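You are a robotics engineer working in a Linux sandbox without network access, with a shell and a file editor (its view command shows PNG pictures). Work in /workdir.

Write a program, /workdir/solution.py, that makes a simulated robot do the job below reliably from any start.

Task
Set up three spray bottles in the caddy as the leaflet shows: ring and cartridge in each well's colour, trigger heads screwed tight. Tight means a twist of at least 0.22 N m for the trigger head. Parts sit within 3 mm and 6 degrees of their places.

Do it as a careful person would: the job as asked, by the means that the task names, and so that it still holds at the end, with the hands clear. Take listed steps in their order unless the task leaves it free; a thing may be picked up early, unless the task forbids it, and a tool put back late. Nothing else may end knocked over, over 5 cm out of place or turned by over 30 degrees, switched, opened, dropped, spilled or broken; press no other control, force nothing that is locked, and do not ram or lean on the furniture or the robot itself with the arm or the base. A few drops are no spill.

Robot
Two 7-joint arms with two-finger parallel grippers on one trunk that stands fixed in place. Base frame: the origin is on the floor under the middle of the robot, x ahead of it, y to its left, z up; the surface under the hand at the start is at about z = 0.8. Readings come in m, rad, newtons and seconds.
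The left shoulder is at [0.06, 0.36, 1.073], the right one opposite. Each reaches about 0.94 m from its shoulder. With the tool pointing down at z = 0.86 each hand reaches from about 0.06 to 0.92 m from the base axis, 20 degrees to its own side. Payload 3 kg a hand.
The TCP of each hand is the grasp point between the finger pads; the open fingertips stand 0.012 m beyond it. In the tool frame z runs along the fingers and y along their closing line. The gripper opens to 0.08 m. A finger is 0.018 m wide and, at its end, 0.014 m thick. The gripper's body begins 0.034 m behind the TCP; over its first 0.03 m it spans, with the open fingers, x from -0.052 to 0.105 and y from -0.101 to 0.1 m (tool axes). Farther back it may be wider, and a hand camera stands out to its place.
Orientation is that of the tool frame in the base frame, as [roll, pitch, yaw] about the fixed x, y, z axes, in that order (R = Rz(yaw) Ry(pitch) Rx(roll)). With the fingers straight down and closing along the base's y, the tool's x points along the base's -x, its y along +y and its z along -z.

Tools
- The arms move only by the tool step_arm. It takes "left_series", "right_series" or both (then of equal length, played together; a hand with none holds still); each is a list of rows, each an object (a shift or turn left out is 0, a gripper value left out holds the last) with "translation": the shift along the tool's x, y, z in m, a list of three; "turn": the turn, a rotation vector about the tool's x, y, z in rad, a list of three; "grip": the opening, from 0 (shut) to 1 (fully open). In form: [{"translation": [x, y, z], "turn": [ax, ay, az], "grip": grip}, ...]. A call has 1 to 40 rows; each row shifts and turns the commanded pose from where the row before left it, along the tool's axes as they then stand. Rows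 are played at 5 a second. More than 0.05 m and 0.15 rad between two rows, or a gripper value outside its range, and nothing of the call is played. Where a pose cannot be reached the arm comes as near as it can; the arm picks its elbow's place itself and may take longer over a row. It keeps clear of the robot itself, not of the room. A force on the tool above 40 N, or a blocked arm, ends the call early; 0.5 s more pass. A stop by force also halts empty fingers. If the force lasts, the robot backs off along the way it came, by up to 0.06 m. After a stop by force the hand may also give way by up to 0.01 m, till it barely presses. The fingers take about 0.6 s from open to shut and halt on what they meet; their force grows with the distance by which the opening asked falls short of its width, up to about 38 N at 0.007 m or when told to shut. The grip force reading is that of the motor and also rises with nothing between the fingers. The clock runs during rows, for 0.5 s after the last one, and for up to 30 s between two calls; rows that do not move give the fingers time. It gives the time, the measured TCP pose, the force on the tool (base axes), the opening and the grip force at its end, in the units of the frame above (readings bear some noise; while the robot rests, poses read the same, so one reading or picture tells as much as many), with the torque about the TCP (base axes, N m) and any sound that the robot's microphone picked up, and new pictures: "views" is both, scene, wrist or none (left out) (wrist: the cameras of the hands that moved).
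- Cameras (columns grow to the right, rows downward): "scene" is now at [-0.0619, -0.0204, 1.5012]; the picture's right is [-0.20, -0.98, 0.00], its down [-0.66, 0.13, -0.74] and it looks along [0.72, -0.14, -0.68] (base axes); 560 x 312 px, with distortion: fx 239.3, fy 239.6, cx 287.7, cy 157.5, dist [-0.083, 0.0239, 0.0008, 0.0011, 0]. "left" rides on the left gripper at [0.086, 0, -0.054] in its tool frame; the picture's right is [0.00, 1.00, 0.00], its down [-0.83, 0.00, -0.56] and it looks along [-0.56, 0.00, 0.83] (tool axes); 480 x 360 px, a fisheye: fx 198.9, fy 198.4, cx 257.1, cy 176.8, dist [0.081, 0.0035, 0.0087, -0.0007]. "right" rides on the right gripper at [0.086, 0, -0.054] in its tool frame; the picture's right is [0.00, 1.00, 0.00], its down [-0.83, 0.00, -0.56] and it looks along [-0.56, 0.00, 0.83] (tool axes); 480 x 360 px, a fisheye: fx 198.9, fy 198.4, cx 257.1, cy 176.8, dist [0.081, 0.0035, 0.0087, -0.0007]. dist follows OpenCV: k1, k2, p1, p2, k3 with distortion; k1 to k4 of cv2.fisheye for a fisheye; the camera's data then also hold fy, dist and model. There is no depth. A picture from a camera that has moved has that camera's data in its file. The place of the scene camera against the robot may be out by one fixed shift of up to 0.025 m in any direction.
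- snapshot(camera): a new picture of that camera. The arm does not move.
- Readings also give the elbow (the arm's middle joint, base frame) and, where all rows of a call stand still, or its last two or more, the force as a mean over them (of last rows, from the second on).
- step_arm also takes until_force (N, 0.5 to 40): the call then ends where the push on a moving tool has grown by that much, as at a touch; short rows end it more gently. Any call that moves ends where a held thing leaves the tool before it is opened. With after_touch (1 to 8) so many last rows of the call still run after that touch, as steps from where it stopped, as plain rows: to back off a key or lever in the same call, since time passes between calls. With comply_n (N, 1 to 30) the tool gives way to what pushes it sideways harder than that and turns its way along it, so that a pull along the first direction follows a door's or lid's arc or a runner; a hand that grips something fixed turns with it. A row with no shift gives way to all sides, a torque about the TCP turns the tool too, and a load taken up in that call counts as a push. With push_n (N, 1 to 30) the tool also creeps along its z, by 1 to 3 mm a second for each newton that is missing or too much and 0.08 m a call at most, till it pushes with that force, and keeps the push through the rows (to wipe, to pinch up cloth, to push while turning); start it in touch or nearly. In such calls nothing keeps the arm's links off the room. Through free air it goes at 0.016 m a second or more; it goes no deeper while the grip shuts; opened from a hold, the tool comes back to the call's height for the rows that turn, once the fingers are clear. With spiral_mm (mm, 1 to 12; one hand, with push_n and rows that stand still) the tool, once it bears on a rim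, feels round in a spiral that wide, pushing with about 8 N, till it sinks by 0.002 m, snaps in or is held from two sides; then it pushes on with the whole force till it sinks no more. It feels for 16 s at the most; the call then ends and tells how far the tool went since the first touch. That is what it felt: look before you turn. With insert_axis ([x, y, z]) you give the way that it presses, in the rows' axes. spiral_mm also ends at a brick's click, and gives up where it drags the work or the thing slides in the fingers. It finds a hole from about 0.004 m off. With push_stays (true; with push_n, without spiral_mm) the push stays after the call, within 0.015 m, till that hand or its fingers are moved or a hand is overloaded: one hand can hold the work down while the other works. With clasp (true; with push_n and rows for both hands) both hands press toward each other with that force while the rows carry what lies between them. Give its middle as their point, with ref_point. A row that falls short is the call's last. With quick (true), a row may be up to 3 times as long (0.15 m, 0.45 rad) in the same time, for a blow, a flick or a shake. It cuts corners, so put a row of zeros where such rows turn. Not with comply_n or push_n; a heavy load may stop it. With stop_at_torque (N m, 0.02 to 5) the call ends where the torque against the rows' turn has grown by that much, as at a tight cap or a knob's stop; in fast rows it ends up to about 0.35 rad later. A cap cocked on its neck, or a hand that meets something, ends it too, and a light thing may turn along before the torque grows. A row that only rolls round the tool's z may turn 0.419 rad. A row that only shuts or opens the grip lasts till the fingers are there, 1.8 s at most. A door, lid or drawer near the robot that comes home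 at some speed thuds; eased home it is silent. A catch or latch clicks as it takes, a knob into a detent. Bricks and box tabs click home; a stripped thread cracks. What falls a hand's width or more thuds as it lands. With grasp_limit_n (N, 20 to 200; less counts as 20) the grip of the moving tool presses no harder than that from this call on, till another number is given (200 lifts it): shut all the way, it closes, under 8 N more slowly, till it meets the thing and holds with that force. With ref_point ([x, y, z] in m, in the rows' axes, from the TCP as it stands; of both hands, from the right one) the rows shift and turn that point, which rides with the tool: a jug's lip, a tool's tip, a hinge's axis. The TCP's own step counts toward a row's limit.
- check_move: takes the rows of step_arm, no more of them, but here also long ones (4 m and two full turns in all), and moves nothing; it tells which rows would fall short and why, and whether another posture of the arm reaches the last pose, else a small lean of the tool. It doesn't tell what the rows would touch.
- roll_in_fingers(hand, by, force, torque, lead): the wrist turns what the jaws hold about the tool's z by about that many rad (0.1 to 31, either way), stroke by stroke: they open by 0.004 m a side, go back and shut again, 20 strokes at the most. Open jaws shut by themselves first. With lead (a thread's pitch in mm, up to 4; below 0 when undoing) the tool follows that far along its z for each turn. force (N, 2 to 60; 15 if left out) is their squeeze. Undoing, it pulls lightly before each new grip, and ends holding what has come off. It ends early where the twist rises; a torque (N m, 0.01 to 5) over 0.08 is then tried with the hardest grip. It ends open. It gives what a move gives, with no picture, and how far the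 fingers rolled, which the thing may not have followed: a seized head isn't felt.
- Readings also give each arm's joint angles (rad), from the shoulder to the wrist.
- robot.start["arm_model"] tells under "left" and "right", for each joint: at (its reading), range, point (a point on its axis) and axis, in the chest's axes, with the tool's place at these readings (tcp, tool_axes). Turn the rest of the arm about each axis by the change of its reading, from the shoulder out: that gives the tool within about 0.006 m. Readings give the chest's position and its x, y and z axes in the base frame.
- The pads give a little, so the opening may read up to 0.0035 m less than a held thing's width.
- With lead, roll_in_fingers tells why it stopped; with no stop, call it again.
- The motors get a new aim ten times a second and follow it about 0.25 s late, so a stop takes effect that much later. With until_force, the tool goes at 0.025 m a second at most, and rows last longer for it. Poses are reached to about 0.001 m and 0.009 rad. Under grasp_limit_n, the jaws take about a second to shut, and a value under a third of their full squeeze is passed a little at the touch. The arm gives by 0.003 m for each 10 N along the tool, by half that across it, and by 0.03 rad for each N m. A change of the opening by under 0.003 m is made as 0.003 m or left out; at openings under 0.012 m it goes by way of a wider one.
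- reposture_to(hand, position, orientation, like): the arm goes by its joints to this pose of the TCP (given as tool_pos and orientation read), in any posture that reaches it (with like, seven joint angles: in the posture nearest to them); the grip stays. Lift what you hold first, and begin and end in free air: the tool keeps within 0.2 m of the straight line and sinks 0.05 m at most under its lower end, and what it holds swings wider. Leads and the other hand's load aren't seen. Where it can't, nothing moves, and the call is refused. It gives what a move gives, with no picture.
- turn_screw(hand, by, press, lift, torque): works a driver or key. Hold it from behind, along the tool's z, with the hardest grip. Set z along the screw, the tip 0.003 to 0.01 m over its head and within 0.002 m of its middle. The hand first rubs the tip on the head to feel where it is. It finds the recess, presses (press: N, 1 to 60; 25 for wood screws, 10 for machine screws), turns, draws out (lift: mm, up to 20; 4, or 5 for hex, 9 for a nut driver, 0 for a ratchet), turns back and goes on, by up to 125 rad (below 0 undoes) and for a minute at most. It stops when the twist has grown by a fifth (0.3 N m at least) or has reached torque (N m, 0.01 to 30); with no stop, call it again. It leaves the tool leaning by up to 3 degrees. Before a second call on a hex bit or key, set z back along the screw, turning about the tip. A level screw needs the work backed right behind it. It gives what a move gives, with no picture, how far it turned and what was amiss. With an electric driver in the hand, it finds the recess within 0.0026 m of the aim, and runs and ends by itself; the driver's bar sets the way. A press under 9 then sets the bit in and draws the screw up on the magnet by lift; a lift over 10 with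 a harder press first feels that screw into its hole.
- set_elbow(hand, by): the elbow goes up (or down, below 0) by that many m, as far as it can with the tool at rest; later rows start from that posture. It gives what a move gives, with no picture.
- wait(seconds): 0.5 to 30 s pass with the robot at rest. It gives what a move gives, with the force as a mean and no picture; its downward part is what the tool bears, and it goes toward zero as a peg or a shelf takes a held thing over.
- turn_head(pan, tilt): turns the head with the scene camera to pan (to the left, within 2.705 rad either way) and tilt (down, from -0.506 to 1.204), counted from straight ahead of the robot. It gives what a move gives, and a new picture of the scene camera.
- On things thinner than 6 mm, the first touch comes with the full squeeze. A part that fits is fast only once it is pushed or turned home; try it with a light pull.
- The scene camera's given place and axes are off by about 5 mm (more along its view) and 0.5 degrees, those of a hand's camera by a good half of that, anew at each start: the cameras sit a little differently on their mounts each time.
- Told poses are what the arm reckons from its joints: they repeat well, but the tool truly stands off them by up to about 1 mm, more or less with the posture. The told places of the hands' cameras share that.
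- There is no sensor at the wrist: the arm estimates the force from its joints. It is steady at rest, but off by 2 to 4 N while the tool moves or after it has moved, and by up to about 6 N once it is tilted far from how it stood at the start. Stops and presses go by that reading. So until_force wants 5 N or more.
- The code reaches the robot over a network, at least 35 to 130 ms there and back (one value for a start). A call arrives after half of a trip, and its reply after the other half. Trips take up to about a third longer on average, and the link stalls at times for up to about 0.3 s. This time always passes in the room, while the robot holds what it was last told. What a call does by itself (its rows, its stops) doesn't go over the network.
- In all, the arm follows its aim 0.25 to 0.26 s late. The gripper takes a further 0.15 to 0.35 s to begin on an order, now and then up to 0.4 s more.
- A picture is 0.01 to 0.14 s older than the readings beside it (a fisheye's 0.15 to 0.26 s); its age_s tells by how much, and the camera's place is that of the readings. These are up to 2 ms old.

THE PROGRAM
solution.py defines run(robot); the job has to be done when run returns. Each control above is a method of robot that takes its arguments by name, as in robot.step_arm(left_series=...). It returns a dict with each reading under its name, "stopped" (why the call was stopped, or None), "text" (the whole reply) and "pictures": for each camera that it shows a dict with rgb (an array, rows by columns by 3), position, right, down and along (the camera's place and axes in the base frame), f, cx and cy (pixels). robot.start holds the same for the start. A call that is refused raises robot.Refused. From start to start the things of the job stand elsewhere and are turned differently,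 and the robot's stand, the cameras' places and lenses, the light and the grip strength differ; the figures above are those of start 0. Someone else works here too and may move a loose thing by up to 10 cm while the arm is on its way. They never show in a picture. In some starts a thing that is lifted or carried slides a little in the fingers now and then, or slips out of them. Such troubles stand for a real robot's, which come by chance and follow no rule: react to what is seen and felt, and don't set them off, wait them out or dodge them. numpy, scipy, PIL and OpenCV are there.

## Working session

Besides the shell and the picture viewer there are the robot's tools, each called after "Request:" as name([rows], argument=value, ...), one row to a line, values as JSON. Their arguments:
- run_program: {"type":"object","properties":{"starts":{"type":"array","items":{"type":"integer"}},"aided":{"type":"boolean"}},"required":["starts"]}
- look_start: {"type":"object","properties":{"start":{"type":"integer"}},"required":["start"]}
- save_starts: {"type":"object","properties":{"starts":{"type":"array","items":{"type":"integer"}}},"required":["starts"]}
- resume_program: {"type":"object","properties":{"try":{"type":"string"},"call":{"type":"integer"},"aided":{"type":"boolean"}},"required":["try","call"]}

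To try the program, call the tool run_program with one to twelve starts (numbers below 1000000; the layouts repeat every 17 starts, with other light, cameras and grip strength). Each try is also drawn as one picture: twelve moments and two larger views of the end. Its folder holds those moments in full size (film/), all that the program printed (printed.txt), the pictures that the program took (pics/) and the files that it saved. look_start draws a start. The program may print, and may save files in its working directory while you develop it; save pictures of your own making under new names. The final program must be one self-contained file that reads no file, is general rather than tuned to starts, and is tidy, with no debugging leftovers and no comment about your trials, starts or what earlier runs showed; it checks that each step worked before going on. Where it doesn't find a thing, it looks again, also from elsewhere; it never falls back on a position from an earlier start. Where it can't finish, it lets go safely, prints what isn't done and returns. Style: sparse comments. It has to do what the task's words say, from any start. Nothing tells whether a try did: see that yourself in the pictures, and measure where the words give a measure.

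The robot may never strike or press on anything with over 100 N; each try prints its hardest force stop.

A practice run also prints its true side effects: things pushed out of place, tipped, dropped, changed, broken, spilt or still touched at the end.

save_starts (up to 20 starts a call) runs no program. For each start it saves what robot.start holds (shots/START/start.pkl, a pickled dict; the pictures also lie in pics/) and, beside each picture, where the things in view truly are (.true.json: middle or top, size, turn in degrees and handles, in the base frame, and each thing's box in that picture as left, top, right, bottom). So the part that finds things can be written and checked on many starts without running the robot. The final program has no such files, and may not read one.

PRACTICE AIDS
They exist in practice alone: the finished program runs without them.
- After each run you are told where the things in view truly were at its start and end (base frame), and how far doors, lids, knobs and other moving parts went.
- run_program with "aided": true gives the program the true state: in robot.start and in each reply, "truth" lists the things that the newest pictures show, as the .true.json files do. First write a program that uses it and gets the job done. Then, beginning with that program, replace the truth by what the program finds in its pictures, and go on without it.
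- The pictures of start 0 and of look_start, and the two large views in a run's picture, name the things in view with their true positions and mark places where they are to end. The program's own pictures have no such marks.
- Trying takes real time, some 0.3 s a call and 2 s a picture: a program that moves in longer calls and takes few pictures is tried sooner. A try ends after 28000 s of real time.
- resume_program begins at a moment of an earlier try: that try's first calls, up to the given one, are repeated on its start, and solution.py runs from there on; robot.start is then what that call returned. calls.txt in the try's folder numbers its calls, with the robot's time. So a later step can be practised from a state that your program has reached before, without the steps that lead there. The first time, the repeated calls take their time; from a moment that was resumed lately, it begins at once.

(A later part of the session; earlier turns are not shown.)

```bash
cd /workdir; cat src/i_job.py
```

```text
# ---------------------------------------------------------------- the job

IN_HAND = np.array([0.4 * MM, 0.15 * MM, 3 * MM, 0.1 * DEG, 0.3 * DEG, 0.15 * DEG])
SWUNG = np.array([0.01 * MM, 0.01 * MM, 0.01 * MM, 1 * DEG, 1 * DEG, 1 * DEG])
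COLLAR_ON = 24 * MM  # above its seat; from there on the thread may catch, and a head would lift its bottle
EASY = 24
TIGHT = 0.42
PATIENCE = 10  # troubles in a row, with no part set up between them


def sighted_tube(view, grip):
    """The tube of a held head, swung about the grip till its end lies where the view shows it."""
    guesses, across = [], unit(np.cross(Y, grip[:3, 2]))
    for ahead, aside in itertools.product((0, -1.5, 1.5), (0, -1, 1)):
        guess = Body("tube", view.tool @ turn(Y, ahead * DEG) @ turn(across, aside * DEG) @ grip)
        fit([guess], [view], SWUNG, FINE, frame=view.tool)
        guess.score = support(guess, [view]) - 0.02 * abs(ahead) - 0.02 * abs(aside)
        guesses.append(guess)
    return max(guesses, key=lambda guess: guess.score)


class Job(Scout):
    def __init__(self, robot):
        super().__init__(robot)
        self.focus = None  # where to look again after trouble
        self.clear = set()  # parts that the bottles will not shut in
        self.tried = []  # places at which the part in the hand was to be put down

    def progress(self):
        wells = self.scene.wells if self.scene else []
        return sum(len(well.parts) - well.unsure for well in wells) if wells else -1

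    def run(self):
        troubles, best, doubt = 0, -1, False
        while troubles < PATIENCE and (doubt or self.progress() < len(NAMES)):
            try:
                self.step(doubt)
                doubt = False
            except Exception as trouble:
                print(f"Trying again: {trouble}.")
                troubles, doubt = troubles + 1, True
            if not doubt and self.progress() > best:
                troubles, best, self.scene.give = 0, self.progress(), 0.0
        self.finish()

    def step(self, doubt):
        if self.progress() < 0:
            self.survey()
        elif doubt:
            self.recover()
        elif self.held():
            self.deliver()
        elif unsure := [well for well in self.scene.wells if well.unsure]:
            self.make_fast(unsure[0])
        else:
            self.take(self.choose())

    def recover(self):
        if self.held() and self.plan.body in self.scene.seated():
            self.release()
        elif self.held() and not self.holding():
            self.grip, self.focus = None, self.rig.tool(self.plan.arm)[:3, 3]
        for arm in [arm for arm in self.arms if self.rig.tool(arm)[2, 3] < MAT + 0.22]:
            if not any(self.withdraw(arm) for _ in range(2)) and self.load(arm) is not None:
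                self.focus = self.rig.tool(arm)[:3, 3]
                self.let_go()
        if self.held():
            if self.plan.goal.kind == "well":
                self.follow_caddy(self.plan.arm)
            return
        point, self.focus = self.focus, None
        if point is not None:
            self.review(point)
        if point is None or self.scene.missing():
            self.review()

    def finish(self):
        for step in (self.put_away, self.let_go, lambda: self.park(self.arms[0]), lambda: self.park(self.arms[1])):
            try:
                step()
            except Exception as trouble:
                print(f"While finishing: {trouble}.")
        if self.progress() < 0:
            print("Not done: the caddy was not found, so nothing is set up.")
            return
        undone = [f"{kind} of the {well.colour} well" for kind in PARTS for well in self.scene.wells
                  if kind not in well.parts or well.unsure and kind == well.top.kind]
        print(f"Not done: {', '.join(undone)}." if undone else "All three bottles are set up.")

    def put_away(self):
        if self.held() and self.plan.body in self.scene.seated():
            self.release()
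        elif self.held() and self.holding():
            self.replan(onward=False)
            self.put_down()

    def let_go(self):
        """Sets a part that is still in the hand down on whatever is under it."""
        if self.held() and self.holding():
            arm, T = self.plan.arm, self.rig.tool(self.plan.arm)
            self.rig.slide(arm, [shift(Z, MAT - T[2, 3]) @ T], until_force=7)
            self.rig.grip(arm, self.plan.opening)
            self.grip = None
            self.withdraw(arm)

    # Choosing the next move

    def choose(self):
        scene, kind = self.scene, self.scene.stage()
        self.focus = None
        plan = self.best_move(list(filter(scene.over_wells, scene.loose)))
        if not plan and kind == "bottle":
            shut_in = [body for body in scene.loose if body.kind != kind and not self.stays_in_reach(body)]
            plan = first(map(self.aside, shut_in)) or first(map(self.unblock, shut_in))
        bodies = [body for body in scene.loose if body.kind == kind]
        plan = plan or self.best_move(list(filter(standing, bodies)) or bodies)
        if not plan:
            scene.give = min(scene.give + 10 * MM * bool(bodies), 30 * MM)
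            raise Trouble(f"no {kind} is in reach" if bodies else f"a {kind} is missing")
        return plan

    def best_move(self, bodies):
        """Takes one of the bodies to its place if that is easy, else aside, else frees one."""
        plan = cheapest(self.direct(body, self.scene.world(body)) for body in bodies if body.kind == self.scene.stage())
        if not plan or plan.cost > EASY:
            plan = cheapest([plan] + [self.aside(body) for body in bodies if not standing(body)])
        return plan or first(map(self.unblock, bodies))

    def direct(self, body, world):
        goals = self.scene.goal_for(self.arms, world, body).variants()
        return cheapest(plan_move(self.arms, world, body, goal) for goal in goals)

    def graspable(self, body, world):
        holds = rough_holds(self.arms, world, body, False)
        return any(reach(arm, world, body.T[None], holds, holds.cost)[0].min(initial=np.inf) < 7 for arm in self.arms)

    def stays_in_reach(self, body):
        if body not in self.clear and not body.moves:
            later = self.scene.later(body)
            plan = self.direct(body, later)
            if not (plan and plan.cost < EASY or self.graspable(body, later)):
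                return False
        self.clear.add(body)
        return True

    def aside(self, body, avoid=()):
        """A plan that moves the body to a better place on the mat."""
        def roughly(rest=None):
            holds = rough_holds(self.arms, world, body, rest=rest)
            return first(plan_move(self.arms, world, body, variant, holds) for variant in goal.variants())

        world, goal = self.scene.world(body), body.moves < 3 and self.scene.layby_for(self.arms, body, avoid)
        if not goal:
            return None
        plan = plan_move(self.arms, world, body, goal)
        if not plan or plan.cost > goal.cost.min() + 9:
            plan = cheapest([plan, roughly()])
        plan = plan or first(map(roughly, goal.turned_from(body.T)))
        if plan:
            plan.cost += 6 * body.moves
        return plan

    def unblock(self, body):
        """A plan that moves away a neighbour which keeps the hand from the body."""
        others = sorted((other for other in self.scene.loose if other is not body and not standing(other)),
                        key=lambda other: np.linalg.norm(other.centre - body.centre))
        around = body.centre + MM * lathe((50, 0), (100, 0), sides=16)
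        for count in range(1, min(len(others), 3) + 1):
            if self.graspable(body, self.scene.world(body, *others[:count])):
                return first(self.aside(other, [around]) for other in others[count - 1::-1])
        return None

    # Taking a part

    def holding(self):
        if self.rig.now["stopped"]:
            self.rig.pause(1.0)
        return self.rig.width(self.plan.arm) > 1 * MM

    def dip(self, T):
        """How far below the mat the load could hang with the tool at the pose."""
        return MAT - carry(T, self.sweep(self.plan.arm))[:, 2].min()

    def take(self, plan):
        self.grasp(plan)
        self.scene.loose.remove(plan.body)
        if not standing(plan.body):
            self.rise(plan.arm)
            T = self.rig.tool(plan.arm)
            if (short := self.dip(T) + 15 * MM) > 0:
                self.rig.slide(plan.arm, [shift(Z, short) @ T], 5 * MM, until_force=10)
            return
        T = shift(Z, LIFT) @ self.rig.tool(plan.arm)
        for _ in range(2):
            self.rig.slide(plan.arm, [T], until_force=12)
            if not self.holding():
                raise Trouble("the head slipped back into its stand")
            if apart(self.rig.tool(plan.arm), T)[0] < 6 * MM:
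                return
        raise Trouble("the head does not come out of its stand")

    def grasp(self, plan):
        rig, arm, body = self.rig, plan.arm, plan.body
        self.plan, self.focus, self.tried, body.T = plan, body.centre, [], plan.pick
        body.failed.append(body.T @ plan.hold)
        way, gap = way_out(arm, self.scene.world(body), body.T @ plan.hold, plan.opening, part=body.skin)
        step, force = (2.5 * MM, 7) if gap < 5 * MM else (5 * MM, 10)
        self.travel(arm, way[-1], plan.q_pick)
        rig.grip(arm, plan.opening)
        self.aim(body, rig.look(arm), plan.rough)
        way = inv(plan.pick) @ [*way[-2::-1], plan.pick @ plan.hold]
        if apart(way[0], plan.hold)[0] > 45 * MM:
            if rig.slide(arm, body.T @ way[:1], step, until_force=force):
                raise Trouble(f"something is in the way above the {body.name}")
            self.aim(body, rig.look(arm), plan.rough)
        T = body.T @ plan.hold
        if rig.slide(arm, body.T @ way, step, until_force=force) and apart(rig.tool(arm), T)[0] > 2.5 * MM:
            raise Trouble(f"the hand met something on its way to the {body.name}")
        short = (inv(rig.tool(arm)) @ T)[:3, 3] * (1, 0, 1)
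        rig.shut(arm)
        misfit = abs(rig.width(arm) - plan.width + 1.5 * MM)
        if misfit > min(6 * MM, 0.6 * plan.width) or apart(rig.tool(arm), T)[0] > 5 * MM:
            rig.grip(arm, plan.opening)
            raise Trouble(f"the fingers missed the {body.name}")
        self.grip, body.failed = pose(short) @ inv(plan.shut), []

    def aim(self, body, view, rough):
        """Corrects the pose of the part that the hand is about to take; a rough hold has little room for that."""
        if in_view(body, [view], [self.scene.board] + self.scene.bodies(body)) < 0.3:
            return
        slack = FLAT * (1, 1, 1, 1, 1, 1 if SPINS[body.kind] <= 4 or lean(body.T) > 10 * DEG else 0.001)
        T = self.track(body, [view], slack, 0.75 if standing(body) else 1)
        moved = np.inf if T is None else np.linalg.norm(body.at(T).centre - body.centre)
        if moved > (4 if rough else 12) * MM or apart(T, body.T)[1] > 8 * DEG:
            raise Trouble(f"the {body.name} is no longer where it was")
        body.T = shift(unit(body.at(T).centre - body.centre), max(moved - 1.5 * MM, 0)) @ body.T if rough else T

    def withdraw(self, arm):
        """Gets the hand, with what it holds, out into the open; tells whether nothing stopped it."""
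        way, gap = way_out(arm, self.scene.world(), self.rig.tool(arm), self.rig.width(arm), self.load(arm))
        return not self.rig.slide(arm, way, 2.5 * MM if gap < 2 * MM else 5 * MM, until_force=10)

    def rise(self, arm):
        if not self.withdraw(arm) or self.held() and not self.holding():
            raise Trouble(f"the {arm.side} hand was stopped or lost its part on the way up")

    # Putting it down

    def replan(self, onward):
        """Plans anew where to put the part in the hand: on to its goal, else somewhere safe."""
        scene, old, body = self.scene, self.plan, self.plan.body
        world, hold = scene.world(), inv(self.grip)[None]
        holds = Holds(hold, hold, np.array([old.width]), np.array([old.opening]), np.zeros(1), old.rough)
        goals = [scene.goal_for(self.arms, world, body)] if onward else []
        avoid = [carry(T, body.shape.skin) for T in self.tried]
        goals.append(scene.post_goal(self.arms, world) if standing(body) else scene.layby_for(self.arms, body, avoid))
        for variants in (goal.variants() for goal in goals if goal):
            goal, cost, q = min(((goal, *reach(old.arm, world, goal.poses, holds, goal.cost[:, None], goal.hover))
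                                 for goal in variants), key=lambda option: option[1].min())
            if np.isfinite(cost.min()):
                old.goal, old.place, old.q_place = goal, goal.poses[cost.argmin()], q[cost.argmin(), 0]
                return
        old.goal, old.place, old.q_place = Goal("mat", [body.T], SAG[body.kind] + 10 * MM), body.T, old.q_pick

    def deliver(self):
        if self.tried:
            self.replan(onward=len(self.tried) < 4 and not self.plan.rough and self.plan.goal.kind != "mat")
        self.put_down()

    def put_down(self):
        rig, scene, plan = self.rig, self.scene, self.plan
        self.tried.append(plan.place)
        arm, body, goal = plan.arm, plan.body, plan.goal
        self.focus = carry(plan.place, body.shape.centre)
        if goal.kind == "mat":
            goal.mouth = max(goal.mouth, self.dip(plan.place @ inv(self.grip)))
        self.travel(arm, goal.hover @ plan.place @ inv(self.grip), plan.q_place)
        home = self.lower(plan)
        if goal.kind == "well":
            well = scene.well_at(plan.place)
            body.T, well.turn_left = plan.place if body.kind == "head" else well.seat(body.kind), THREAD_TURN
            well.put(body, not home or body.kind == "head")
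            if body.kind == "head" and lean(self.grip) > 176 * DEG:
                self.screw(well)
            home = not well.unsure
        else:
            body.T, body.moves = shift(Z, -goal.drop) @ plan.place, body.moves + (goal.kind == "mat")
            scene.loose.append(body)
        self.release()
        if home:
            self.confirm(body, goal.kind == "well", rig.look(arm))

    def release(self):
        self.grip = None
        self.rig.play(self.plan.arm, [{"grip": float(self.plan.opening / Rig.SPAN)}, {}])
        self.rise(self.plan.arm)

    def confirm(self, body, seated, view):
        T = self.track(body, [view], SEATED if seated and body.kind != "head" else FLAT, 0.75)
        body.T = body.T if T is None else T
        if not self.sits(body, [view]) if seated else T is None:
            raise Trouble(f"the {body.name} is not where it was put")

    def make_fast(self, well):
        """Screws the well's head tight, or presses its top part down, which frees one that hangs cocked."""
        body, rig = well.top, self.rig
        self.focus = body.centre
        plan = plan_move(self.arms, self.scene.world(*well.parts.values()), body, Goal("well", alike_poses(body), 0),
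                         FASTENINGS[body.kind])
        if not plan:
            raise Trouble(f"the {body.name} in the {well.colour} well is out of reach")
        if body.kind == "head":
            self.grasp(plan)
            self.screw(well)
            self.release()
        else:
            T = plan.pick @ plan.hold
            self.travel(plan.arm, shift(Z, HOVER) @ T, plan.q_pick)
            rig.grip(plan.arm, plan.opening)
            rig.slide(plan.arm, [shift(Z, 40 * MM) @ T, T], (5 * MM, 2 * MM), until_force=10)
            well.unsure = apart(rig.tool(plan.arm), T)[0] > 3 * MM
            self.rise(plan.arm)
        if well.unsure:
            raise Trouble(f"the {body.name} does not go down to its seat")
        self.confirm(body, True, rig.look(plan.arm))

    def seen_grip(self, view, by_tube=False):
        """The held part's pose in the tool frame as the view shows it, or None; it may have slid and swung."""
        plan, head = self.plan, self.plan.body.kind == "head"
        downs = [np.arctan2(-T[2, 0], -T[2, 2]) for T in (view.tool, plan.pick @ plan.hold)]
        downs = downs[:1 + (abs(downs[0] - downs[1]) > 30 * DEG)]
        swings = range(-28, 29, 7) if head else (-12, -6, 0, 6, 12) if len(downs) > 1 else [0]
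        guesses, slides = [], (0, 5, 10, 15, -5, -10) if head else (0, 5, 10)
        for slide, down, swing in itertools.product(slides, downs, swings):
            frame = view.tool @ turn(Y, down)
            guess = Body("held head" if head else plan.body.name,
                         frame @ shift(Z, slide * MM) @ turn(Y, swing * DEG - down) @ self.grip)
            fit([guess], [view], IN_HAND * ((2.5, 1, 1, 1, 10, 1) if head else 1), (6, 4, 2.5, 1.5), frame=frame)
            if not any(within(guess.T, other.T, 1 * MM, 0.5 * DEG) for other in guesses):
                distance, angle = apart(inv(view.tool) @ guess.T @ inv(self.grip), pose())
                doubt = 0.005 * distance / MM + 0.004 * angle / DEG + 0.14 * (slide < 0)
                guess.score = support(guess, [view], within=1.5) - doubt
                guesses.append(guess)
        guesses = [guess for guess in sorted(guesses, key=lambda guess: -guess.score)[:4] if guess.score > 0.38]
        for guess in guesses if by_tube else ():
            tube = sighted_tube(view, inv(view.tool) @ guess.T)
            guess.T, guess.score = tube.T if tube.score > 0.45 else guess.T, guess.score + 0.5 * tube.score
        return inv(view.tool) @ max(guesses, key=lambda guess: guess.score).T if guesses else None

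    def check_grip(self, view, planned):
        """Corrects the grip. A head that was taken lying is not fit to go on once it has swung."""
        body = self.plan.body
        seen, by_collar = self.seen_grip(view, body.kind == "head"), body.kind == "head" and not standing(body)
        self.grip = self.grip if seen is None else seen
        if seen is None and by_collar or apart(self.grip, planned)[1] > 8 * DEG:
            self.plan.rough |= by_collar
            raise Trouble(f"the {body.name} has swung in the fingers")

    def anchored(self, plan, view):
        """The place of the plan, corrected by where the view shows what takes the part."""
        scene = self.scene
        if plan.goal.kind == "mat":
            return plan.place
        if apart(scene.well_at(plan.place).seat(plan.body.kind), plan.place)[0] > 40 * MM:
            post = self.sighted(Body("post", pose(np.r_[plan.place[:2, 3], MAT])), [view], SEATED, scene.board)
            return pose(np.r_[post.T[:2, 3], plan.place[2, 3]], plan.place[:3, :3]) if post.score > 0.5 else plan.place
        blind = in_view(scene.caddy, [view], scene.seated()) < 0.15
        T = scene.caddy.T if blind else self.track(scene.caddy, [view], FLAT * 0.2)
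        if T is None:
            raise Trouble("the caddy is no longer where it was")
        place = T @ inv(scene.caddy.T) @ plan.place
        scene.move_caddy(T)
        well = scene.well_at(place)
        if not well.top:
            return place
        seen = self.sighted(well.top, [view], SEATED)
        if seen.score > 0.35:
            change = shift((seen.centre - well.top.centre) * (1, 1, 0), 1)
            place = change @ place
            for part in well.parts.values():
                part.T = change @ part.T
        return place

    def lower(self, plan):
        """Lowers the part into its place and tells whether it got all the way; after a miss it tries a little off."""
        rig, arm, goal, body, planned = self.rig, plan.arm, plan.goal, plan.body, self.grip
        for missed, off in enumerate((0, 0, 2, -2)):
            view = rig.look(arm)
            if not self.holding():
                raise Trouble(f"the {body.name} slipped out of the fingers")
            if goal.kind != "mat" and (body.kind == "head" or missed and body.shape.opaque):
                self.check_grip(view, planned)
            plan.place = self.anchored(plan, view)
            T = plan.place @ inv(self.grip)
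            self.enter(plan, T, shift(unit(np.cross(T[:3, 1], Z)), off * MM))
            left = (rig.tool(arm) - T)[2, 3]
            if goal.kind == "mat" and left < goal.mouth + 5 * MM or body.kind == "head" and left < COLLAR_ON:
                return True
            if body.kind != "head" and left < goal.mouth - 4 * MM:
                return left < 4 * MM
            clear = shift(Z, max(goal.mouth - left, 0) + 12 * MM) @ rig.tool(arm)
            rig.slide(arm, [clear, goal.hover @ T], 15 * MM)
        raise Trouble(f"the {body.name} does not go into its place")

    def enter(self, plan, T, off):
        """Feels its way down to the pose, slowly through the mouth."""
        def descend(heights, steps, force, aside=pose()):
            poses = aside @ shift(Z, MM * np.array(heights)) @ T
            return not rig.slide(arm, poses, MM * np.array(steps), until_force=force)

        def straight():
            view = rig.look(arm)
            if support(Body("held head", view.tool @ self.grip), [view], within=1.5) > 0.45:
                return True
            seen = self.seen_grip(view)
            return standing(plan.body) if seen is None else within(seen, self.grip, np.inf, 6 * DEG)

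        rig, arm, head = self.rig, plan.arm, plan.body.kind == "head"
        mouth, slip = plan.goal.mouth / MM, 5 if head else SAG[plan.body.kind] / MM
        if plan.goal.kind == "mat":
            if not descend((mouth, -2), (5, 3), 7) and (rig.tool(arm) - T)[2, 3] > 8 * MM:
                descend([-2], 3, 7)
        elif (descend((mouth + 25, mouth + slip), 5, 10, off) and descend([mouth - 6 - 4 * head], 1 + slip / 10, 7, off)
              and (not head or descend([mouth - 30], 3, 9) and straight())):
            descend((20, -0.5), (5, 2.5), 11)
            if head and 4 * MM < (rig.tool(arm) - T)[2, 3] < COLLAR_ON:
                rig.play(arm, [{}] * 3, push_n=10, spiral_mm=3, insert_axis=(-T[2, :3]).tolist())

    # Screwing a head on

    def regrip(self, arm, height):
        """Lets go of the head, turns the hand back by half a turn above it, and takes it again at the height."""
        now = self.rig.tool(arm)[2, 3]
        rows = [{"grip": 0.5}, {}, {}] + [{"translation": [0, 0, (now - height - 34 * MM) / 2]}] * 2 + [{}]
        rows += [{"turn": [0, 0, -np.pi / 8]}] * 8 + [{}] + [{"translation": [0, 0, 34 * MM / 3]}] * 3 + [{}]
        if self.rig.play(arm, rows):
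            raise Trouble("the hand met something while turning back over the head")
        self.rig.shut(arm)
        self.grip = turn(Z, np.pi) @ self.grip

    def twist(self, arm, angle, step, **options):
        """Turns the head clockwise under a light push; tells how far it went and whether it was stopped."""
        joint, R, count = self.rig.joints(arm)[6], self.rig.tool(arm)[:3, :3], int(angle / step) + 1
        stopped = self.rig.play(arm, [{"turn": [0, 0, angle / count]}] * count, push_n=10, **options)
        about = self.rig.joints(arm)[6] - joint
        return about + wrap(heading(R.T @ self.rig.tool(arm)[:3, 0]) - about), stopped

    def tighten(self, arm):
        """Turns on in small steps while the twist grows; tells whether it got tight."""
        for step in range(6):
            self.rig.play(arm, [{"turn": [0, 0, 1.7 * DEG]}, {}, {}], push_n=10)
            torque = self.rig.read(arm, "torque")[2]
            if torque > TIGHT or torque < 0.1 * step:
                return torque > TIGHT
        return False

    def screw(self, well):
        """Screws the head in the hand tight, quickly for as long as it is known to have some way to go."""
        rig, arm = self.rig, self.plan.arm
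        seat, end = well.seat("head")[2, 3] + CROWN, min(well.turn_left, 0) - THREAD_TURN
        while well.turn_left > end and self.holding():
            room, quick = arm.high[6] - 0.13 - rig.joints(arm)[6], well.turn_left - 38 * DEG
            if room < (0.15 if quick > 0.1 else 0.8):
                self.regrip(arm, seat + THREAD_TRAVEL * max(well.turn_left / THREAD_TURN, 0))
                continue
            angle, step = (min(room, quick), 0.2) if quick > 0.1 else (min(room - 0.3, 1.5), 0.05)
            gone, stopped = self.twist(arm, angle, step, stop_at_torque=0.3)
            well.turn_left -= max(gone, 0.05)
            if stopped and self.tighten(arm):
                well.top.T, well.unsure = well.seat("head"), False
                return
        raise Trouble("the head does not get tight")


def run(robot):
    Job(robot).run()
```

```bash
cd /workdir; export OMP_NUM_THREADS=1; (python mock.py 0 1 2 3 4 5 6 7 8 > m1.log 2>&1 &) ; (python mock.py 9 10 11 12 13 14 15 16 > m2.log 2>&1 &); cat src/e_plan.py
```

```text
# ---------------------------------------------------------------- ways to hold a part

HOVER = 70 * MM
CROWN, LIFT = 149 * MM, 127 * MM  # where a standing head is held, and how far it is lifted to clear its post
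SAG = {"bottle": 22 * MM, "ring": 8 * MM, "cartridge": 12 * MM, "head": 40 * MM}  # a part may hang lower than reckoned
SPINS = {"bottle": 4, "ring": 24, "cartridge": 24, "head": 1}


class Holds:
    """Tool poses in a part's frame, before and after the jaws have centred the part.

    The hand comes to an exact hold along its own z, to a rough one from straight above.
    """

    def __init__(self, T, shut, width, opening, cost, rough):
        self.T, self.shut, self.width, self.opening, self.cost, self.rough = T, shut, width, opening, cost, rough


def exact_holds(name, rows):
    """From rows of spin, height, tilt, flip, how far the TCP stays back, width, opening and cost."""
    spin, height, tilt, flip, back, width, opening, cost = np.transpose(rows)
    T = turn(Z, spin * DEG) @ shift(Z, height * MM) @ turn(Y, tilt * DEG + np.pi) @ turn(Z, flip * np.pi)
    T = T @ shift(-Z, back * MM)
    fits = hand_gaps(SHAPES[name].skin, T, opening * MM, HOVER) > 1.4 * MM
    return Holds(T[fits], T[fits], width[fits] * MM, opening[fits] * MM, cost[fits], False)


def lean_cost(tilt):
    """Leaning back puts the camera below the part, from where it sees little of the well."""
    return abs(tilt) / 25 + max(-45 - tilt, 0) / 15


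def ring_height(tilt):
    return 2 + 12 * np.cos(tilt * DEG) + 9 * abs(np.sin(tilt * DEG))


HOLDS = {
    "bottle": exact_holds("bottle", [
        (0, height, tilt, 0, 0, 49, 66, lean_cost(tilt) + cost) for tilt in range(-135, 136, 15)
        for height, cost in ((85.5, 2), (82.5, 0), (77, -0.2), (62, 0), (40, 0), (18, 1))]),
    "ring": exact_holds("red ring", [
        (0, ring_height(tilt) + more, tilt, 0, 0, 44, 58, abs(tilt) / 15 + more)
        for tilt in range(-45, 46, 15) for more in (0, 2.5)]),
    "cartridge": exact_holds("red cartridge", [
        (0, 47.5, tilt, 0, back, 28, 42, lean_cost(tilt) + back / 2) for tilt in range(-90, 91, 15) for back in (0, 6)]
        + [(0, 25, tilt, 0, 0, 20.5, 38, 3 + lean_cost(tilt) / 2) for tilt in range(-135, 136, 15)]),
    # The camera rides on the shroud's side, from where it sees the tube's end and the post.
    "head": exact_holds("head", [
        (spin, 102.5, tilt, 0, back, 36, 45, abs(spin % 180 - 90) / 12 + cost + back / 2)
        for spin in (60, 75, 90, 105, 120, 240, 255, 270, 285, 300) for back in (0, 4)
        for tilt, cost in ((87, 1), (85, 0), (82.5, 2), (80, 6), (74, 12))]),
    "lying head": exact_holds("head", [
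        (spin, 102.5, tilt, flip, back, 36, 45, abs(spin % 180 - 90) / 12 + abs(tilt - 100) / 20 + back / 2)
        for spin in (60, 75, 90, 105, 120, 240, 255, 270, 285, 300) for tilt in range(45, 150, 10)
        for flip in (0, 1) for back in (0, 5)]),
    "standing head": exact_holds("head", [
        (0, CROWN / MM, tilt, flip, 0, 21, 44, 10 * flip + abs(tilt)) for flip in (0, 1) for tilt in (0, -13, 13)]),
}
# How a part in a well is made fast: pressed down with the fingertips or, if it is a head, held to be screwed.
FASTENINGS = {"bottle": exact_holds("bottle", [(0, 130, 0, 0, 0, 14, 14, 0)]),
              "ring": exact_holds("red ring", [(0, 28, 0, 0, 0, 33, 33, 0)]),
              "cartridge": exact_holds("red cartridge", [(0, 63, 0, 0, 0, 6, 6, 0)]),
              "head": exact_holds("head", [(0, CROWN / MM, 0, flip, 0, 21, 44, flip) for flip in (0, 1)])}
# Where else a part can be pinched: the ends of the line on which the TCP may lie, the turn of the closing line,
# width, depth of the pads, spins, and how far the closing jaws may draw the part along.
ENDWISE = turn(X, np.pi / 2)
PINCHES = {
    "bottle": [((0, 0, 15), (0, 0, 84), pose(), 49, 9, 4, 10),
               ((0, 0, 100), (0, 0, 110), pose(), 27.6, 9, 360, 10)],
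    "ring": [((0, 0, 5), (0, 0, 5), pose(), 44, 13, 360, 15),
             ((0, 18.2, 6), (0, 18.2, 6), pose(), 7.4, 12, 360, 33)],
    "cartridge": [((0, 0, 47.5), (0, 0, 47.5), pose(), 28, 8, 360, 8),
                  ((0, 0, 10), (0, 0, 34), pose(), 20.5, 8, 360, 20),
                  ((0, 0, 24.3), (0, 0, 24.3), ENDWISE, 48.6, 8, 1, 12)],
    "head": [((0, 0, 10), (0, 0, 84), pose(), 4, 6, 360, 3),
             ((0, 0, 103), (0, 0, 105), pose(), 36, 8, 360, 12),
             ((17, 0, 124.3), (12.5, 0, 124.3), ENDWISE, 59, 12, 1, 8),
             ((-13, 0, 124.3), (-12, 0, 124.3), ENDWISE, 59, 12, 1, 8),
             ((55, 0, 146.2), (49, 0, 146.2), ENDWISE, 12, 9, 1, 6)],
}


def pinched(pinch, genes):
    """Rough holds at a pinch, from rows of numbers between 0 and 1."""
    worst, best, closing, width, depth, spins, draw = pinch
    spin, place, tilt, flip, roll, aside, back, play = genes.T
    roll, play, line = (roll - 0.5) * 60 * DEG, 6 + 10 * play, np.subtract(worst, best)
    aside = (2 * aside - 1) * abs(2 * aside - 1) * np.minimum((80 - width - play) / 2, draw)
    back = back * (depth - width / 2 * abs(np.sin(roll)))
    T = turn(Z, np.floor(spin * spins) * 2 * np.pi / spins) @ shift(best + np.outer(place, line), MM)
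    T = T @ closing @ turn(Y, 2 * np.pi * tilt) @ turn(Z, np.round(flip) * np.pi)
    cost = abs(roll) / (8 * DEG) + abs(aside) / 5 + back / 6 + place * np.linalg.norm(line) / 25
    return Holds(T @ turn(X, roll) @ shift(Y, aside * MM) @ shift(-Z, back * MM), T @ shift(-Z, back * MM),
                 np.full(len(T), width * MM), (width + play + 2 * abs(aside)) * MM, cost, True)


def rough_holds(arms, world, body, thorough=True, rest=None):
    """Searches for holds that keep clear of everything around the body, and of the floors where it is to rest."""
    def pressed(holds):
        """The cost of the closing jaws drawing the body against something."""
        gaps = world.load_gaps(body.T @ holds.T @ inv(holds.shut), outline)[1]
        return 4 * np.maximum(touching - gaps, 0) / MM

    def merit(pinch, genes):
        holds = pinched(pinch, genes)
        T = body.T @ holds.T
        floors, zones = world.room_gaps(T, holds.opening)
        spare = np.max([arm.spare_reach(T) for arm in arms], 0)
        downward = -0.1 * T[:, 2, 2] - 0.04
        if rest is not None:
            floors = np.minimum(floors, world.room_gaps(rest @ holds.shut, holds.opening)[0])
            downward = np.minimum(downward, -0.1 * (rest @ holds.shut)[:, 2, 2] - 0.04)
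        gaps = np.array([touchy(floors), zones, touchy(spare - 2 * MM), downward, *np.ones((2, len(T)))])
        live = np.flatnonzero(gaps.min(0) > -25 * MM)
        gaps[-2, live] = touchy(hand_gaps(skin, T[live], holds.opening[live], far=4 * MM))
        live = np.flatnonzero(gaps.min(0) > -25 * MM)
        gaps[-1, live] = hand_gaps(world.points, T[live], holds.opening[live])
        live, merits = np.flatnonzero(gaps.min(0) > -25 * MM), 1e6 * gaps.min(0)
        if len(live):
            cost = holds.cost[live] + pressed(pinched(pinch, genes[live]))
            merits[live] = -snug(gaps[:, live], -np.inf).sum(0) - cost
        return merits

    def touchy(gaps):
        return np.interp(gaps, MM * np.array([-99, 1.5, 4]), MM * np.array([-300, 1.5, 14]))

    random, skin, outline, found, top = np.random.default_rng(0), body.skin, body.shape.skin[::3], [], -np.inf
    touching = min(world.load_gaps(body.T[None], body.shape.skin)[1, 0], 0)
    for attempt in range(4):
        for pinch, flip in itertools.product(PINCHES[body.kind], (0.0, 1.0)):
            genes = random.random((1200, 8))
            for spread in (0.15, 0.12, 0.07, 0.04) * (1 + bool(attempt)) + (0.02, 0):
                genes[:, 3] = flip
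                merits = merit(pinch, genes)
                best = genes[np.argsort(-merits)[:12]]
                changes = spread * random.normal(size=(10, *best.shape)) * (0.3, 1, 0.3, 0, 2, 2, 2, 2)
                genes = np.vstack([best, *(best + changes)])
                genes[:, 4:], genes[:, 1] = np.clip(genes[:, 4:], 0, 1), np.clip(genes[:, 1], 0, 1)
            holds, top = pinched(pinch, best[::2]), max(top, merits.max())
            fits = hand_gaps(skin, body.T @ holds.T, holds.opening) > 0.8 * MM
            columns = holds.T, holds.shut, holds.width, holds.opening, holds.cost + pressed(holds)
            found.append([column[fits] for column in columns])
        if top > -12 or not thorough:
            break
    return Holds(*(np.concatenate(column) for column in zip(*found)), True)


def standing(body):
    return body.kind == "head" and lean(body.T) < 30 * DEG


def holds_for(body, goal):
    if standing(body):
        return HOLDS["standing head"]
    return HOLDS["lying head" if body.kind == "head" and goal.kind == "mat" else body.kind]


# ---------------------------------------------------------------- planning

def spun(poses, count):
    return (np.array(poses)[:, None] @ turn(Z, np.arange(count) * 2 * np.pi / count)).reshape(-1, 4, 4)


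def alike_poses(body):
    """The poses that look the same as the body's; round parts start with their y axis level."""
    T = body.T
    if SPINS[body.kind] > 4 and lean(T) > 3 * DEG:
        T = T @ turn(Z, heading(T[2, :3]))
    return spun([T, T @ RING_FLIP] if body.kind == "ring" and lean(T) > 60 * DEG else [T], SPINS[body.kind])


def tight(gaps, least):
    """The cost of small gaps; infinite below the least."""
    return np.where(gaps > least, (np.maximum(13 * MM - gaps, 0) / (4 * MM)) ** 2, np.inf)


def snug(gaps, least):
    """The same for the hand beside a thing, where the last millimetres count most."""
    return tight(gaps, least) + 1.5 * np.maximum(4 - gaps / MM, 0) ** 2


def reach(arm, world, poses, holds, base, hover=None, most=120):
    """Costs and postures for the part in each pose (rows) with each hold (columns).

    With a hover, the part is in the hand and comes down from where that shifts it to.
    """
    rise = 0 if hover is None else hover[2, 3]
    cost = np.array(np.broadcast_to(base, (len(poses), len(holds.T))), float)
    postures = np.zeros(cost.shape + (7,))
    p, h = np.nonzero(np.isfinite(cost))
    T, total = poses[p] @ (holds.shut if rise else holds.T)[h], cost[p, h]

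    def keep(chosen):
        nonlocal p, h, T, total
        p, h, T, total = p[chosen], h[chosen], T[chosen], total[chosen]
        return len(p)

    def best(count):
        order = np.argsort(total + 3 * np.random.default_rng(0).random(len(p)))
        return keep(order[np.isfinite(total[order])][:count])

    cost[:] = np.inf
    total += np.where(T[:, 2, 2] < 0.2, tight(arm.spare_reach(T), 0), np.inf)
    if not best(30 * most):
        return cost, postures
    floors, zones = world.room_gaps(T, holds.opening[h])
    total += np.where(floors > 1 * MM, tight(zones, 1 * MM), np.inf)
    if not best(8 * most):
        return cost, postures
    gaps = hand_gaps(world.points, T, holds.opening[h], 0 if holds.rough else HOVER)
    for share in (0.3, 0.6, 1) if rise else ():
        tilted = np.flatnonzero((gaps > 1 * MM) & (T[:, 2, 2] > -0.999))
        above = shift(Z, share * rise) @ T[tilted]
        gaps[tilted] = np.minimum(gaps[tilted], hand_gaps(world.points, above, holds.width[h[tilted]]))
    total += snug(gaps, -0.5 * MM if holds.rough else 2.5 * MM)
    if not best(most):
        return cost, postures
    q, strain = arm.solve(T)
    gaps, ends = world.arm_gaps(arm, q), [shift(Z, HOVER) @ T if holds.rough else T @ shift(-Z, HOVER)]
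    for end in ends + ([shift(Z, rise) @ T, hover @ T] if rise else []):
        there, error = arm.inverse(end, q, 6)
        gaps = np.minimum(gaps, np.where(error < 1 * MM, world.arm_gaps(arm, there), -1))
    across = np.maximum(-np.sign(arm.shoulder[1]) * T[:, 1, 3] - 0.1, 0)
    cost[p, h], postures[p, h] = total + strain + tight(gaps, 0) + 30 * across, q
    return cost, postures


class Goal:
    """Poses at which a part may be put, and their costs. It enters the place at `mouth` above them.

    Before that, the hand looks from a little higher, and from `beside` them.
    """

    def __init__(self, kind, poses, mouth, cost=0.0, beside=(0, 0, 0)):
        self.kind, self.poses, self.cost = kind, np.array(poses), np.zeros(len(poses)) + cost
        self.mouth, self.beside, self.drop = mouth, np.array(beside), 0.0

    @property
    def hover(self):
        return pose(self.beside + (self.mouth + 28 * MM) * Z)

    def variants(self):
        """The goal, then the same from its other side, or a little above the mat for fingers below the part."""
        yield self
        if self.kind == "well" and self.beside.any():
            goal = copy.copy(self)
            goal.beside, goal.cost = -self.beside, self.cost + 3
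            yield goal
        for drop in (4 * MM, 8 * MM) if self.kind == "mat" else ():
            goal = copy.copy(self)
            goal.poses, goal.drop, goal.cost = shift(Z, drop) @ self.poses, drop, self.cost + drop / MM
            yield goal

    def turned_from(self, T):
        """A few of its poses in which other sides of the part face up than at T, the least turned first."""
        chosen = [T]
        for rest in sorted(self.poses, key=lambda rest: -round(rest[2, :3] @ T[2, :3], 3)):
            if all(rest[2, :3] @ other[2, :3] < np.cos(20 * DEG) for other in chosen):
                chosen.append(rest)
        return chosen[1:4]


class Plan:
    def __init__(self, body, cost, arm, holds, h, pick, q_pick, goal, g, q_place):
        self.body, self.cost, self.arm, self.pick, self.q_pick, self.rough = body, cost, arm, pick, q_pick, holds.rough
        self.goal, self.place, self.q_place = goal, goal.poses[g], q_place
        self.hold, self.shut, self.width, self.opening = holds.T[h], holds.shut[h], holds.width[h], holds.opening[h]

    def least_gap(self, world):
        """On the hand's way to the part, and on its way out with it."""
        T, load = self.pick @ self.hold, carry(inv(self.shut), self.body.shape.skin)
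        return min(way_out(self.arm, world, T, self.opening, part=self.body.skin)[1],
                   way_out(self.arm, world, T, self.width, load)[1])


def first(plans):
    return next(filter(None, plans), None)


def cheapest(plans):
    return min(filter(None, plans), key=lambda plan: plan.cost, default=None)


def plan_move(arms, world, body, goal, holds=None):
    """The best way for one arm to take the body straight to the goal, or None."""
    if not goal or not len(goal.poses):
        return None
    holds, plans = holds or holds_for(body, goal), []
    poses = body.T[None] if holds.rough else alike_poses(body)
    tools = poses[:, None] @ holds.T
    base = holds.cost + sum(15 * (np.linalg.norm(tools - failed, axis=(2, 3)) < 0.5) for failed in body.failed)
    for arm in arms if len(holds.T) else ():
        pick, q_pick = reach(arm, world, poses, holds, base, shift(Z, LIFT) if standing(body) else None)
        place, q_place = reach(arm, world, goal.poses, holds, pick.min(0) + goal.cost[:, None], goal.hover)
        for h in np.flatnonzero(np.isfinite(place.min(0))):
            p, g = pick[:, h].argmin(), place[:, h].argmin()
            plans.append(Plan(body, place[g, h], arm, holds, h, poses[p], q_pick[p, h], goal, g, q_place[g, h]))
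    checked = []
    for plan in sorted(plans, key=lambda plan: plan.cost):
        if len(checked) == 8 or checked and cheapest(checked).cost <= plan.cost:
            break
        gap = FAR if standing(body) or holds is FASTENINGS[body.kind] else plan.least_gap(world)
        plan.cost += 6 * max(2.5 - gap / MM, 0) if gap > -1.5 * MM else np.inf
        checked.append(plan)
    return cheapest(plan for plan in checked if plan.cost < np.inf)


def onward(arms, world, body, stops, goal):
    """The cost of taking the body from each of the stops on to the goal."""
    holds, count, costs = holds_for(body.at(stops[0]), goal), SPINS[body.kind], []
    for arm in arms:
        place = reach(arm, world, goal.poses, holds, holds.cost + goal.cost[:, None], goal.hover)[0].min(0)
        pick = reach(arm, world, spun(stops, count), holds, place, most=300)[0]
        costs.append(pick.reshape(len(stops), -1).min(1))
    return np.min(costs, 0)


def free_spots(board, points, count):
    """Places on the mat with the most room around them."""
    spots = carry(board.T, block(np.arange(-0.11, 0.1, 0.02), np.arange(-0.33, 0.34, 0.02), [0]))
    room = np.minimum(cKDTree(points[:, :2]).query(spots[:, :2])[0], 0.11)
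    merit = room - 0.05 * np.linalg.norm(spots[:, :2] - board.T[:2, 3] + (0.1, 0), axis=1)
    chosen = []
    for _ in range(count):
        chosen.append(spots[merit.argmax()] * (1, 1, 0))
        merit[np.linalg.norm(spots[:, :2] - chosen[-1][:2], axis=1) < 0.05] = -np.inf
    return chosen


def layby(arms, board, world, later, body, goal, avoid):
    """A goal of places on the mat from which the body can go on to the given goal in the later world."""
    attitudes = [] if body.kind == "head" else resting(body.name, 0, MAT, (0, 30, 60) if body.kind == "bottle" else [0])
    if body.kind in LYING and lean(body.T) > 60 * DEG:
        lying = resting(body.name, LYING[body.kind], MAT, range(0, 360, 20))
        attitudes += [T for T in lying if body.kind != "head" or T[2, 1] * body.T[2, 1] >= 0]
    taken = np.vstack([world.points, later.points, avoid])
    stops = np.array([pose(spot) @ T for spot in free_spots(board, taken, 8) for T in attitudes])
    skins = carry(stops, body.shape.skin[::3])
    room = cKDTree(taken).query(skins, distance_upper_bound=FAR)[0].min(1)
    inside = (abs(carry(inv(board.T), skins)[..., :2]) < (0.152, 0.385)).mean((1, 2)) > 0.97
    stops, room = stops[(room > 14 * MM) & inside], room[(room > 14 * MM) & inside]
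    if not len(stops):
        return None
    cost = np.minimum(onward(arms, later, body, stops, goal), 60) + 3 * (lean(stops) > 0.1) + tight(room / 2, 0)
    return Goal("mat", spun(stops, SPINS[body.kind]), SAG[body.kind] + 10 * MM, np.repeat(cost, SPINS[body.kind]))


def way_out(arm, world, T, opening, load=None, part=None):
    """Poses through which the hand gets from T into the open, and the least gap on the way.

    It carries the load, or its open fingers pass the part.
    """
    def gaps_at(steps):
        poses = shift(steps.reshape(-1, 3), 1) @ T
        gaps = np.minimum(world.gaps(poses, opening), arm.spare_reach(poses) + 5 * MM)
        if part is not None:
            gaps = np.minimum(gaps, hand_gaps(part, poses, opening, far=FAR) + 3 * MM)
        if load is not None:
            loaded = world.load_gaps(poses, load)
            gone = np.linalg.norm(steps.reshape(-1, 3), axis=1)
            touch = np.clip(2.5 * MM - loaded[:, :1], 0, [0 * gone + FAR, np.interp(gone, (0, 0.07), (4 * MM, 1 * MM))])
            gaps = np.minimum(gaps, np.min(loaded + touch, 0))
        return gaps.reshape(steps.shape[:2])

    def risk(gaps):
        return np.exp(-np.minimum(gaps, 8 * MM) / (1.5 * MM))

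    def best_of(paths):
        steps = np.hstack([paths, paths[:, -1:] + np.outer(range(1, 16), 8 * MM * Z)])
        gaps, last = gaps_at(steps), paths.shape[1] - 1
        high = np.where(steps[..., 2] > min(50 * MM, paths[0, -1, 2] - MM), gaps, -1)[:, last:]
        ends = last + np.where(high.max(1) > 18 * MM, (high > 18 * MM).argmax(1), high.argmax(1))
        gaps = np.where(np.arange(gaps.shape[1]) <= ends[:, None], np.minimum(gaps, 8 * MM), 8 * MM)
        risks = risk(gaps).sum(1)
        risks[:2] *= (0.5, 0.7) if load is None else (0.7, 0.5)
        best = risks.argmin()
        stops = [*bends(paths[best]), steps[best, ends[best]]][:None if ends[best] > last else -1]
        return [pose(step) @ T for step in stops], gaps[best].min()

    shares = np.linspace(0, 1, 19)[:, None]
    plain = np.array([-HOVER * T[:3, 2], HOVER * Z])[:, None] * shares
    way, gap = best_of(plain)
    if gap > 2.4 * MM or gaps_at(np.zeros((1, 1, 3))) < gap + 0.2 * MM:
        return way, gap
    steep = MM * lathe((6, 55), (14, 55), (35, 55), sides=8)[:, None] * shares
    fans = [MM * lathe((54, rise), sides=36)[:, None] * shares for rise in (8, 30)]
    return best_of(np.vstack([plain, steep, *(winding(fan, risk(gaps_at(fan))) for fan in fans)]))


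def winding(fan, risks):
    """The safest paths of several lengths outward through a fan of rays; they may cross from ray to ray."""
    rays, rings = risks.shape
    totals, paths, found = np.zeros(rays), fan.copy(), []
    for k in range(1, rings):
        across = np.linalg.norm(fan[:, None, k] - fan[:, k], axis=2) / np.linalg.norm(fan[0, 1])
        options = np.where(across < 1.5, totals + across * (0.01 + 0.3 * risks[:, k, None]), np.inf)
        totals, paths = options.min(1) + risks[:, k], paths[options.argmin(1)]
        paths[:, k:] = fan[:, k, None]
        if k % 3 == 0:
            found.append(paths[np.argsort(totals + 3 * risks[:, k])[:6:2]])
    return np.vstack(found)


def bends(path):
    """The points at which the path changes its direction, and its end."""
    path = path[np.r_[True, np.diff(path, axis=0).any(1)]]
    legs = unit(np.diff(path, axis=0))
    return path[1:][np.r_[np.sum(legs[1:] * legs[:-1], 1) < 0.999, True]]


def route(arm, world, begin, end, opening, load):
    """Postures through which the arm gets from one posture to another, raised no farther than needed."""
    def ways():
        low = [(level, 0, count) for level in (0, 0.96, 1, 1.035, 1.07, 1.105, 1.14) for count in (2, 4)]
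        for level, back, count in low[::4 if load is None else 1] + [(1.22, 0, 2), (1.14, 0.12, 2), (1.25, 0.15, 2)]:
            q = np.linspace(begin, end, count)
            T = arm.forward(q)[0]
            raised = T.copy()
            raised[:, :3, 3] = np.linspace(*np.maximum(T[[0, -1], :3, 3], (-1, -1, level)), count) - back * X
            vias = arm.inverse(raised, q, 10, 0)[0]
            yield [begin, *vias[np.linalg.norm(raised - T, axis=(1, 2)) > 10 * MM], end]

    tried = []
    for stops in ways():
        q = np.vstack([np.linspace(a, b, int(abs(b - a).max() / 0.04) + 2) for a, b in zip(stops, stops[1:])])
        T = arm.forward(q)[0]
        gaps = np.minimum(world.gaps(T, opening), world.arm_gaps(arm, q) + 10 * MM)[None]
        gaps = gaps if load is None else np.minimum(gaps, world.load_gaps(T, load))
        wanted = np.minimum(*(gaps[:, [k]] + 0.15 * np.linalg.norm((T - T[k])[:, :2, 3], axis=1) for k in (0, -1)))
        spare = np.min(gaps - np.minimum(wanted - 0.2 * abs(wanted), 22 * MM))
        if load is not None:  # what is carried stays over the counter
            x = carry(world.back @ T, load.mean(0)[None])[:, 0, 0]
            spare = min(spare, max(x.min() - min(x[0], x[-1], FLOORS[0, 0, 0] + 40 * MM) + 15 * MM, -5 * MM))
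        if spare >= 0:
            return stops[1:]
        tried.append((spare, stops[1:]))
    enough = max(max(spare for spare, _ in tried) - 1.5 * MM, -12 * MM)
    return first(stops for spare, stops in tried if spare > enough)
```

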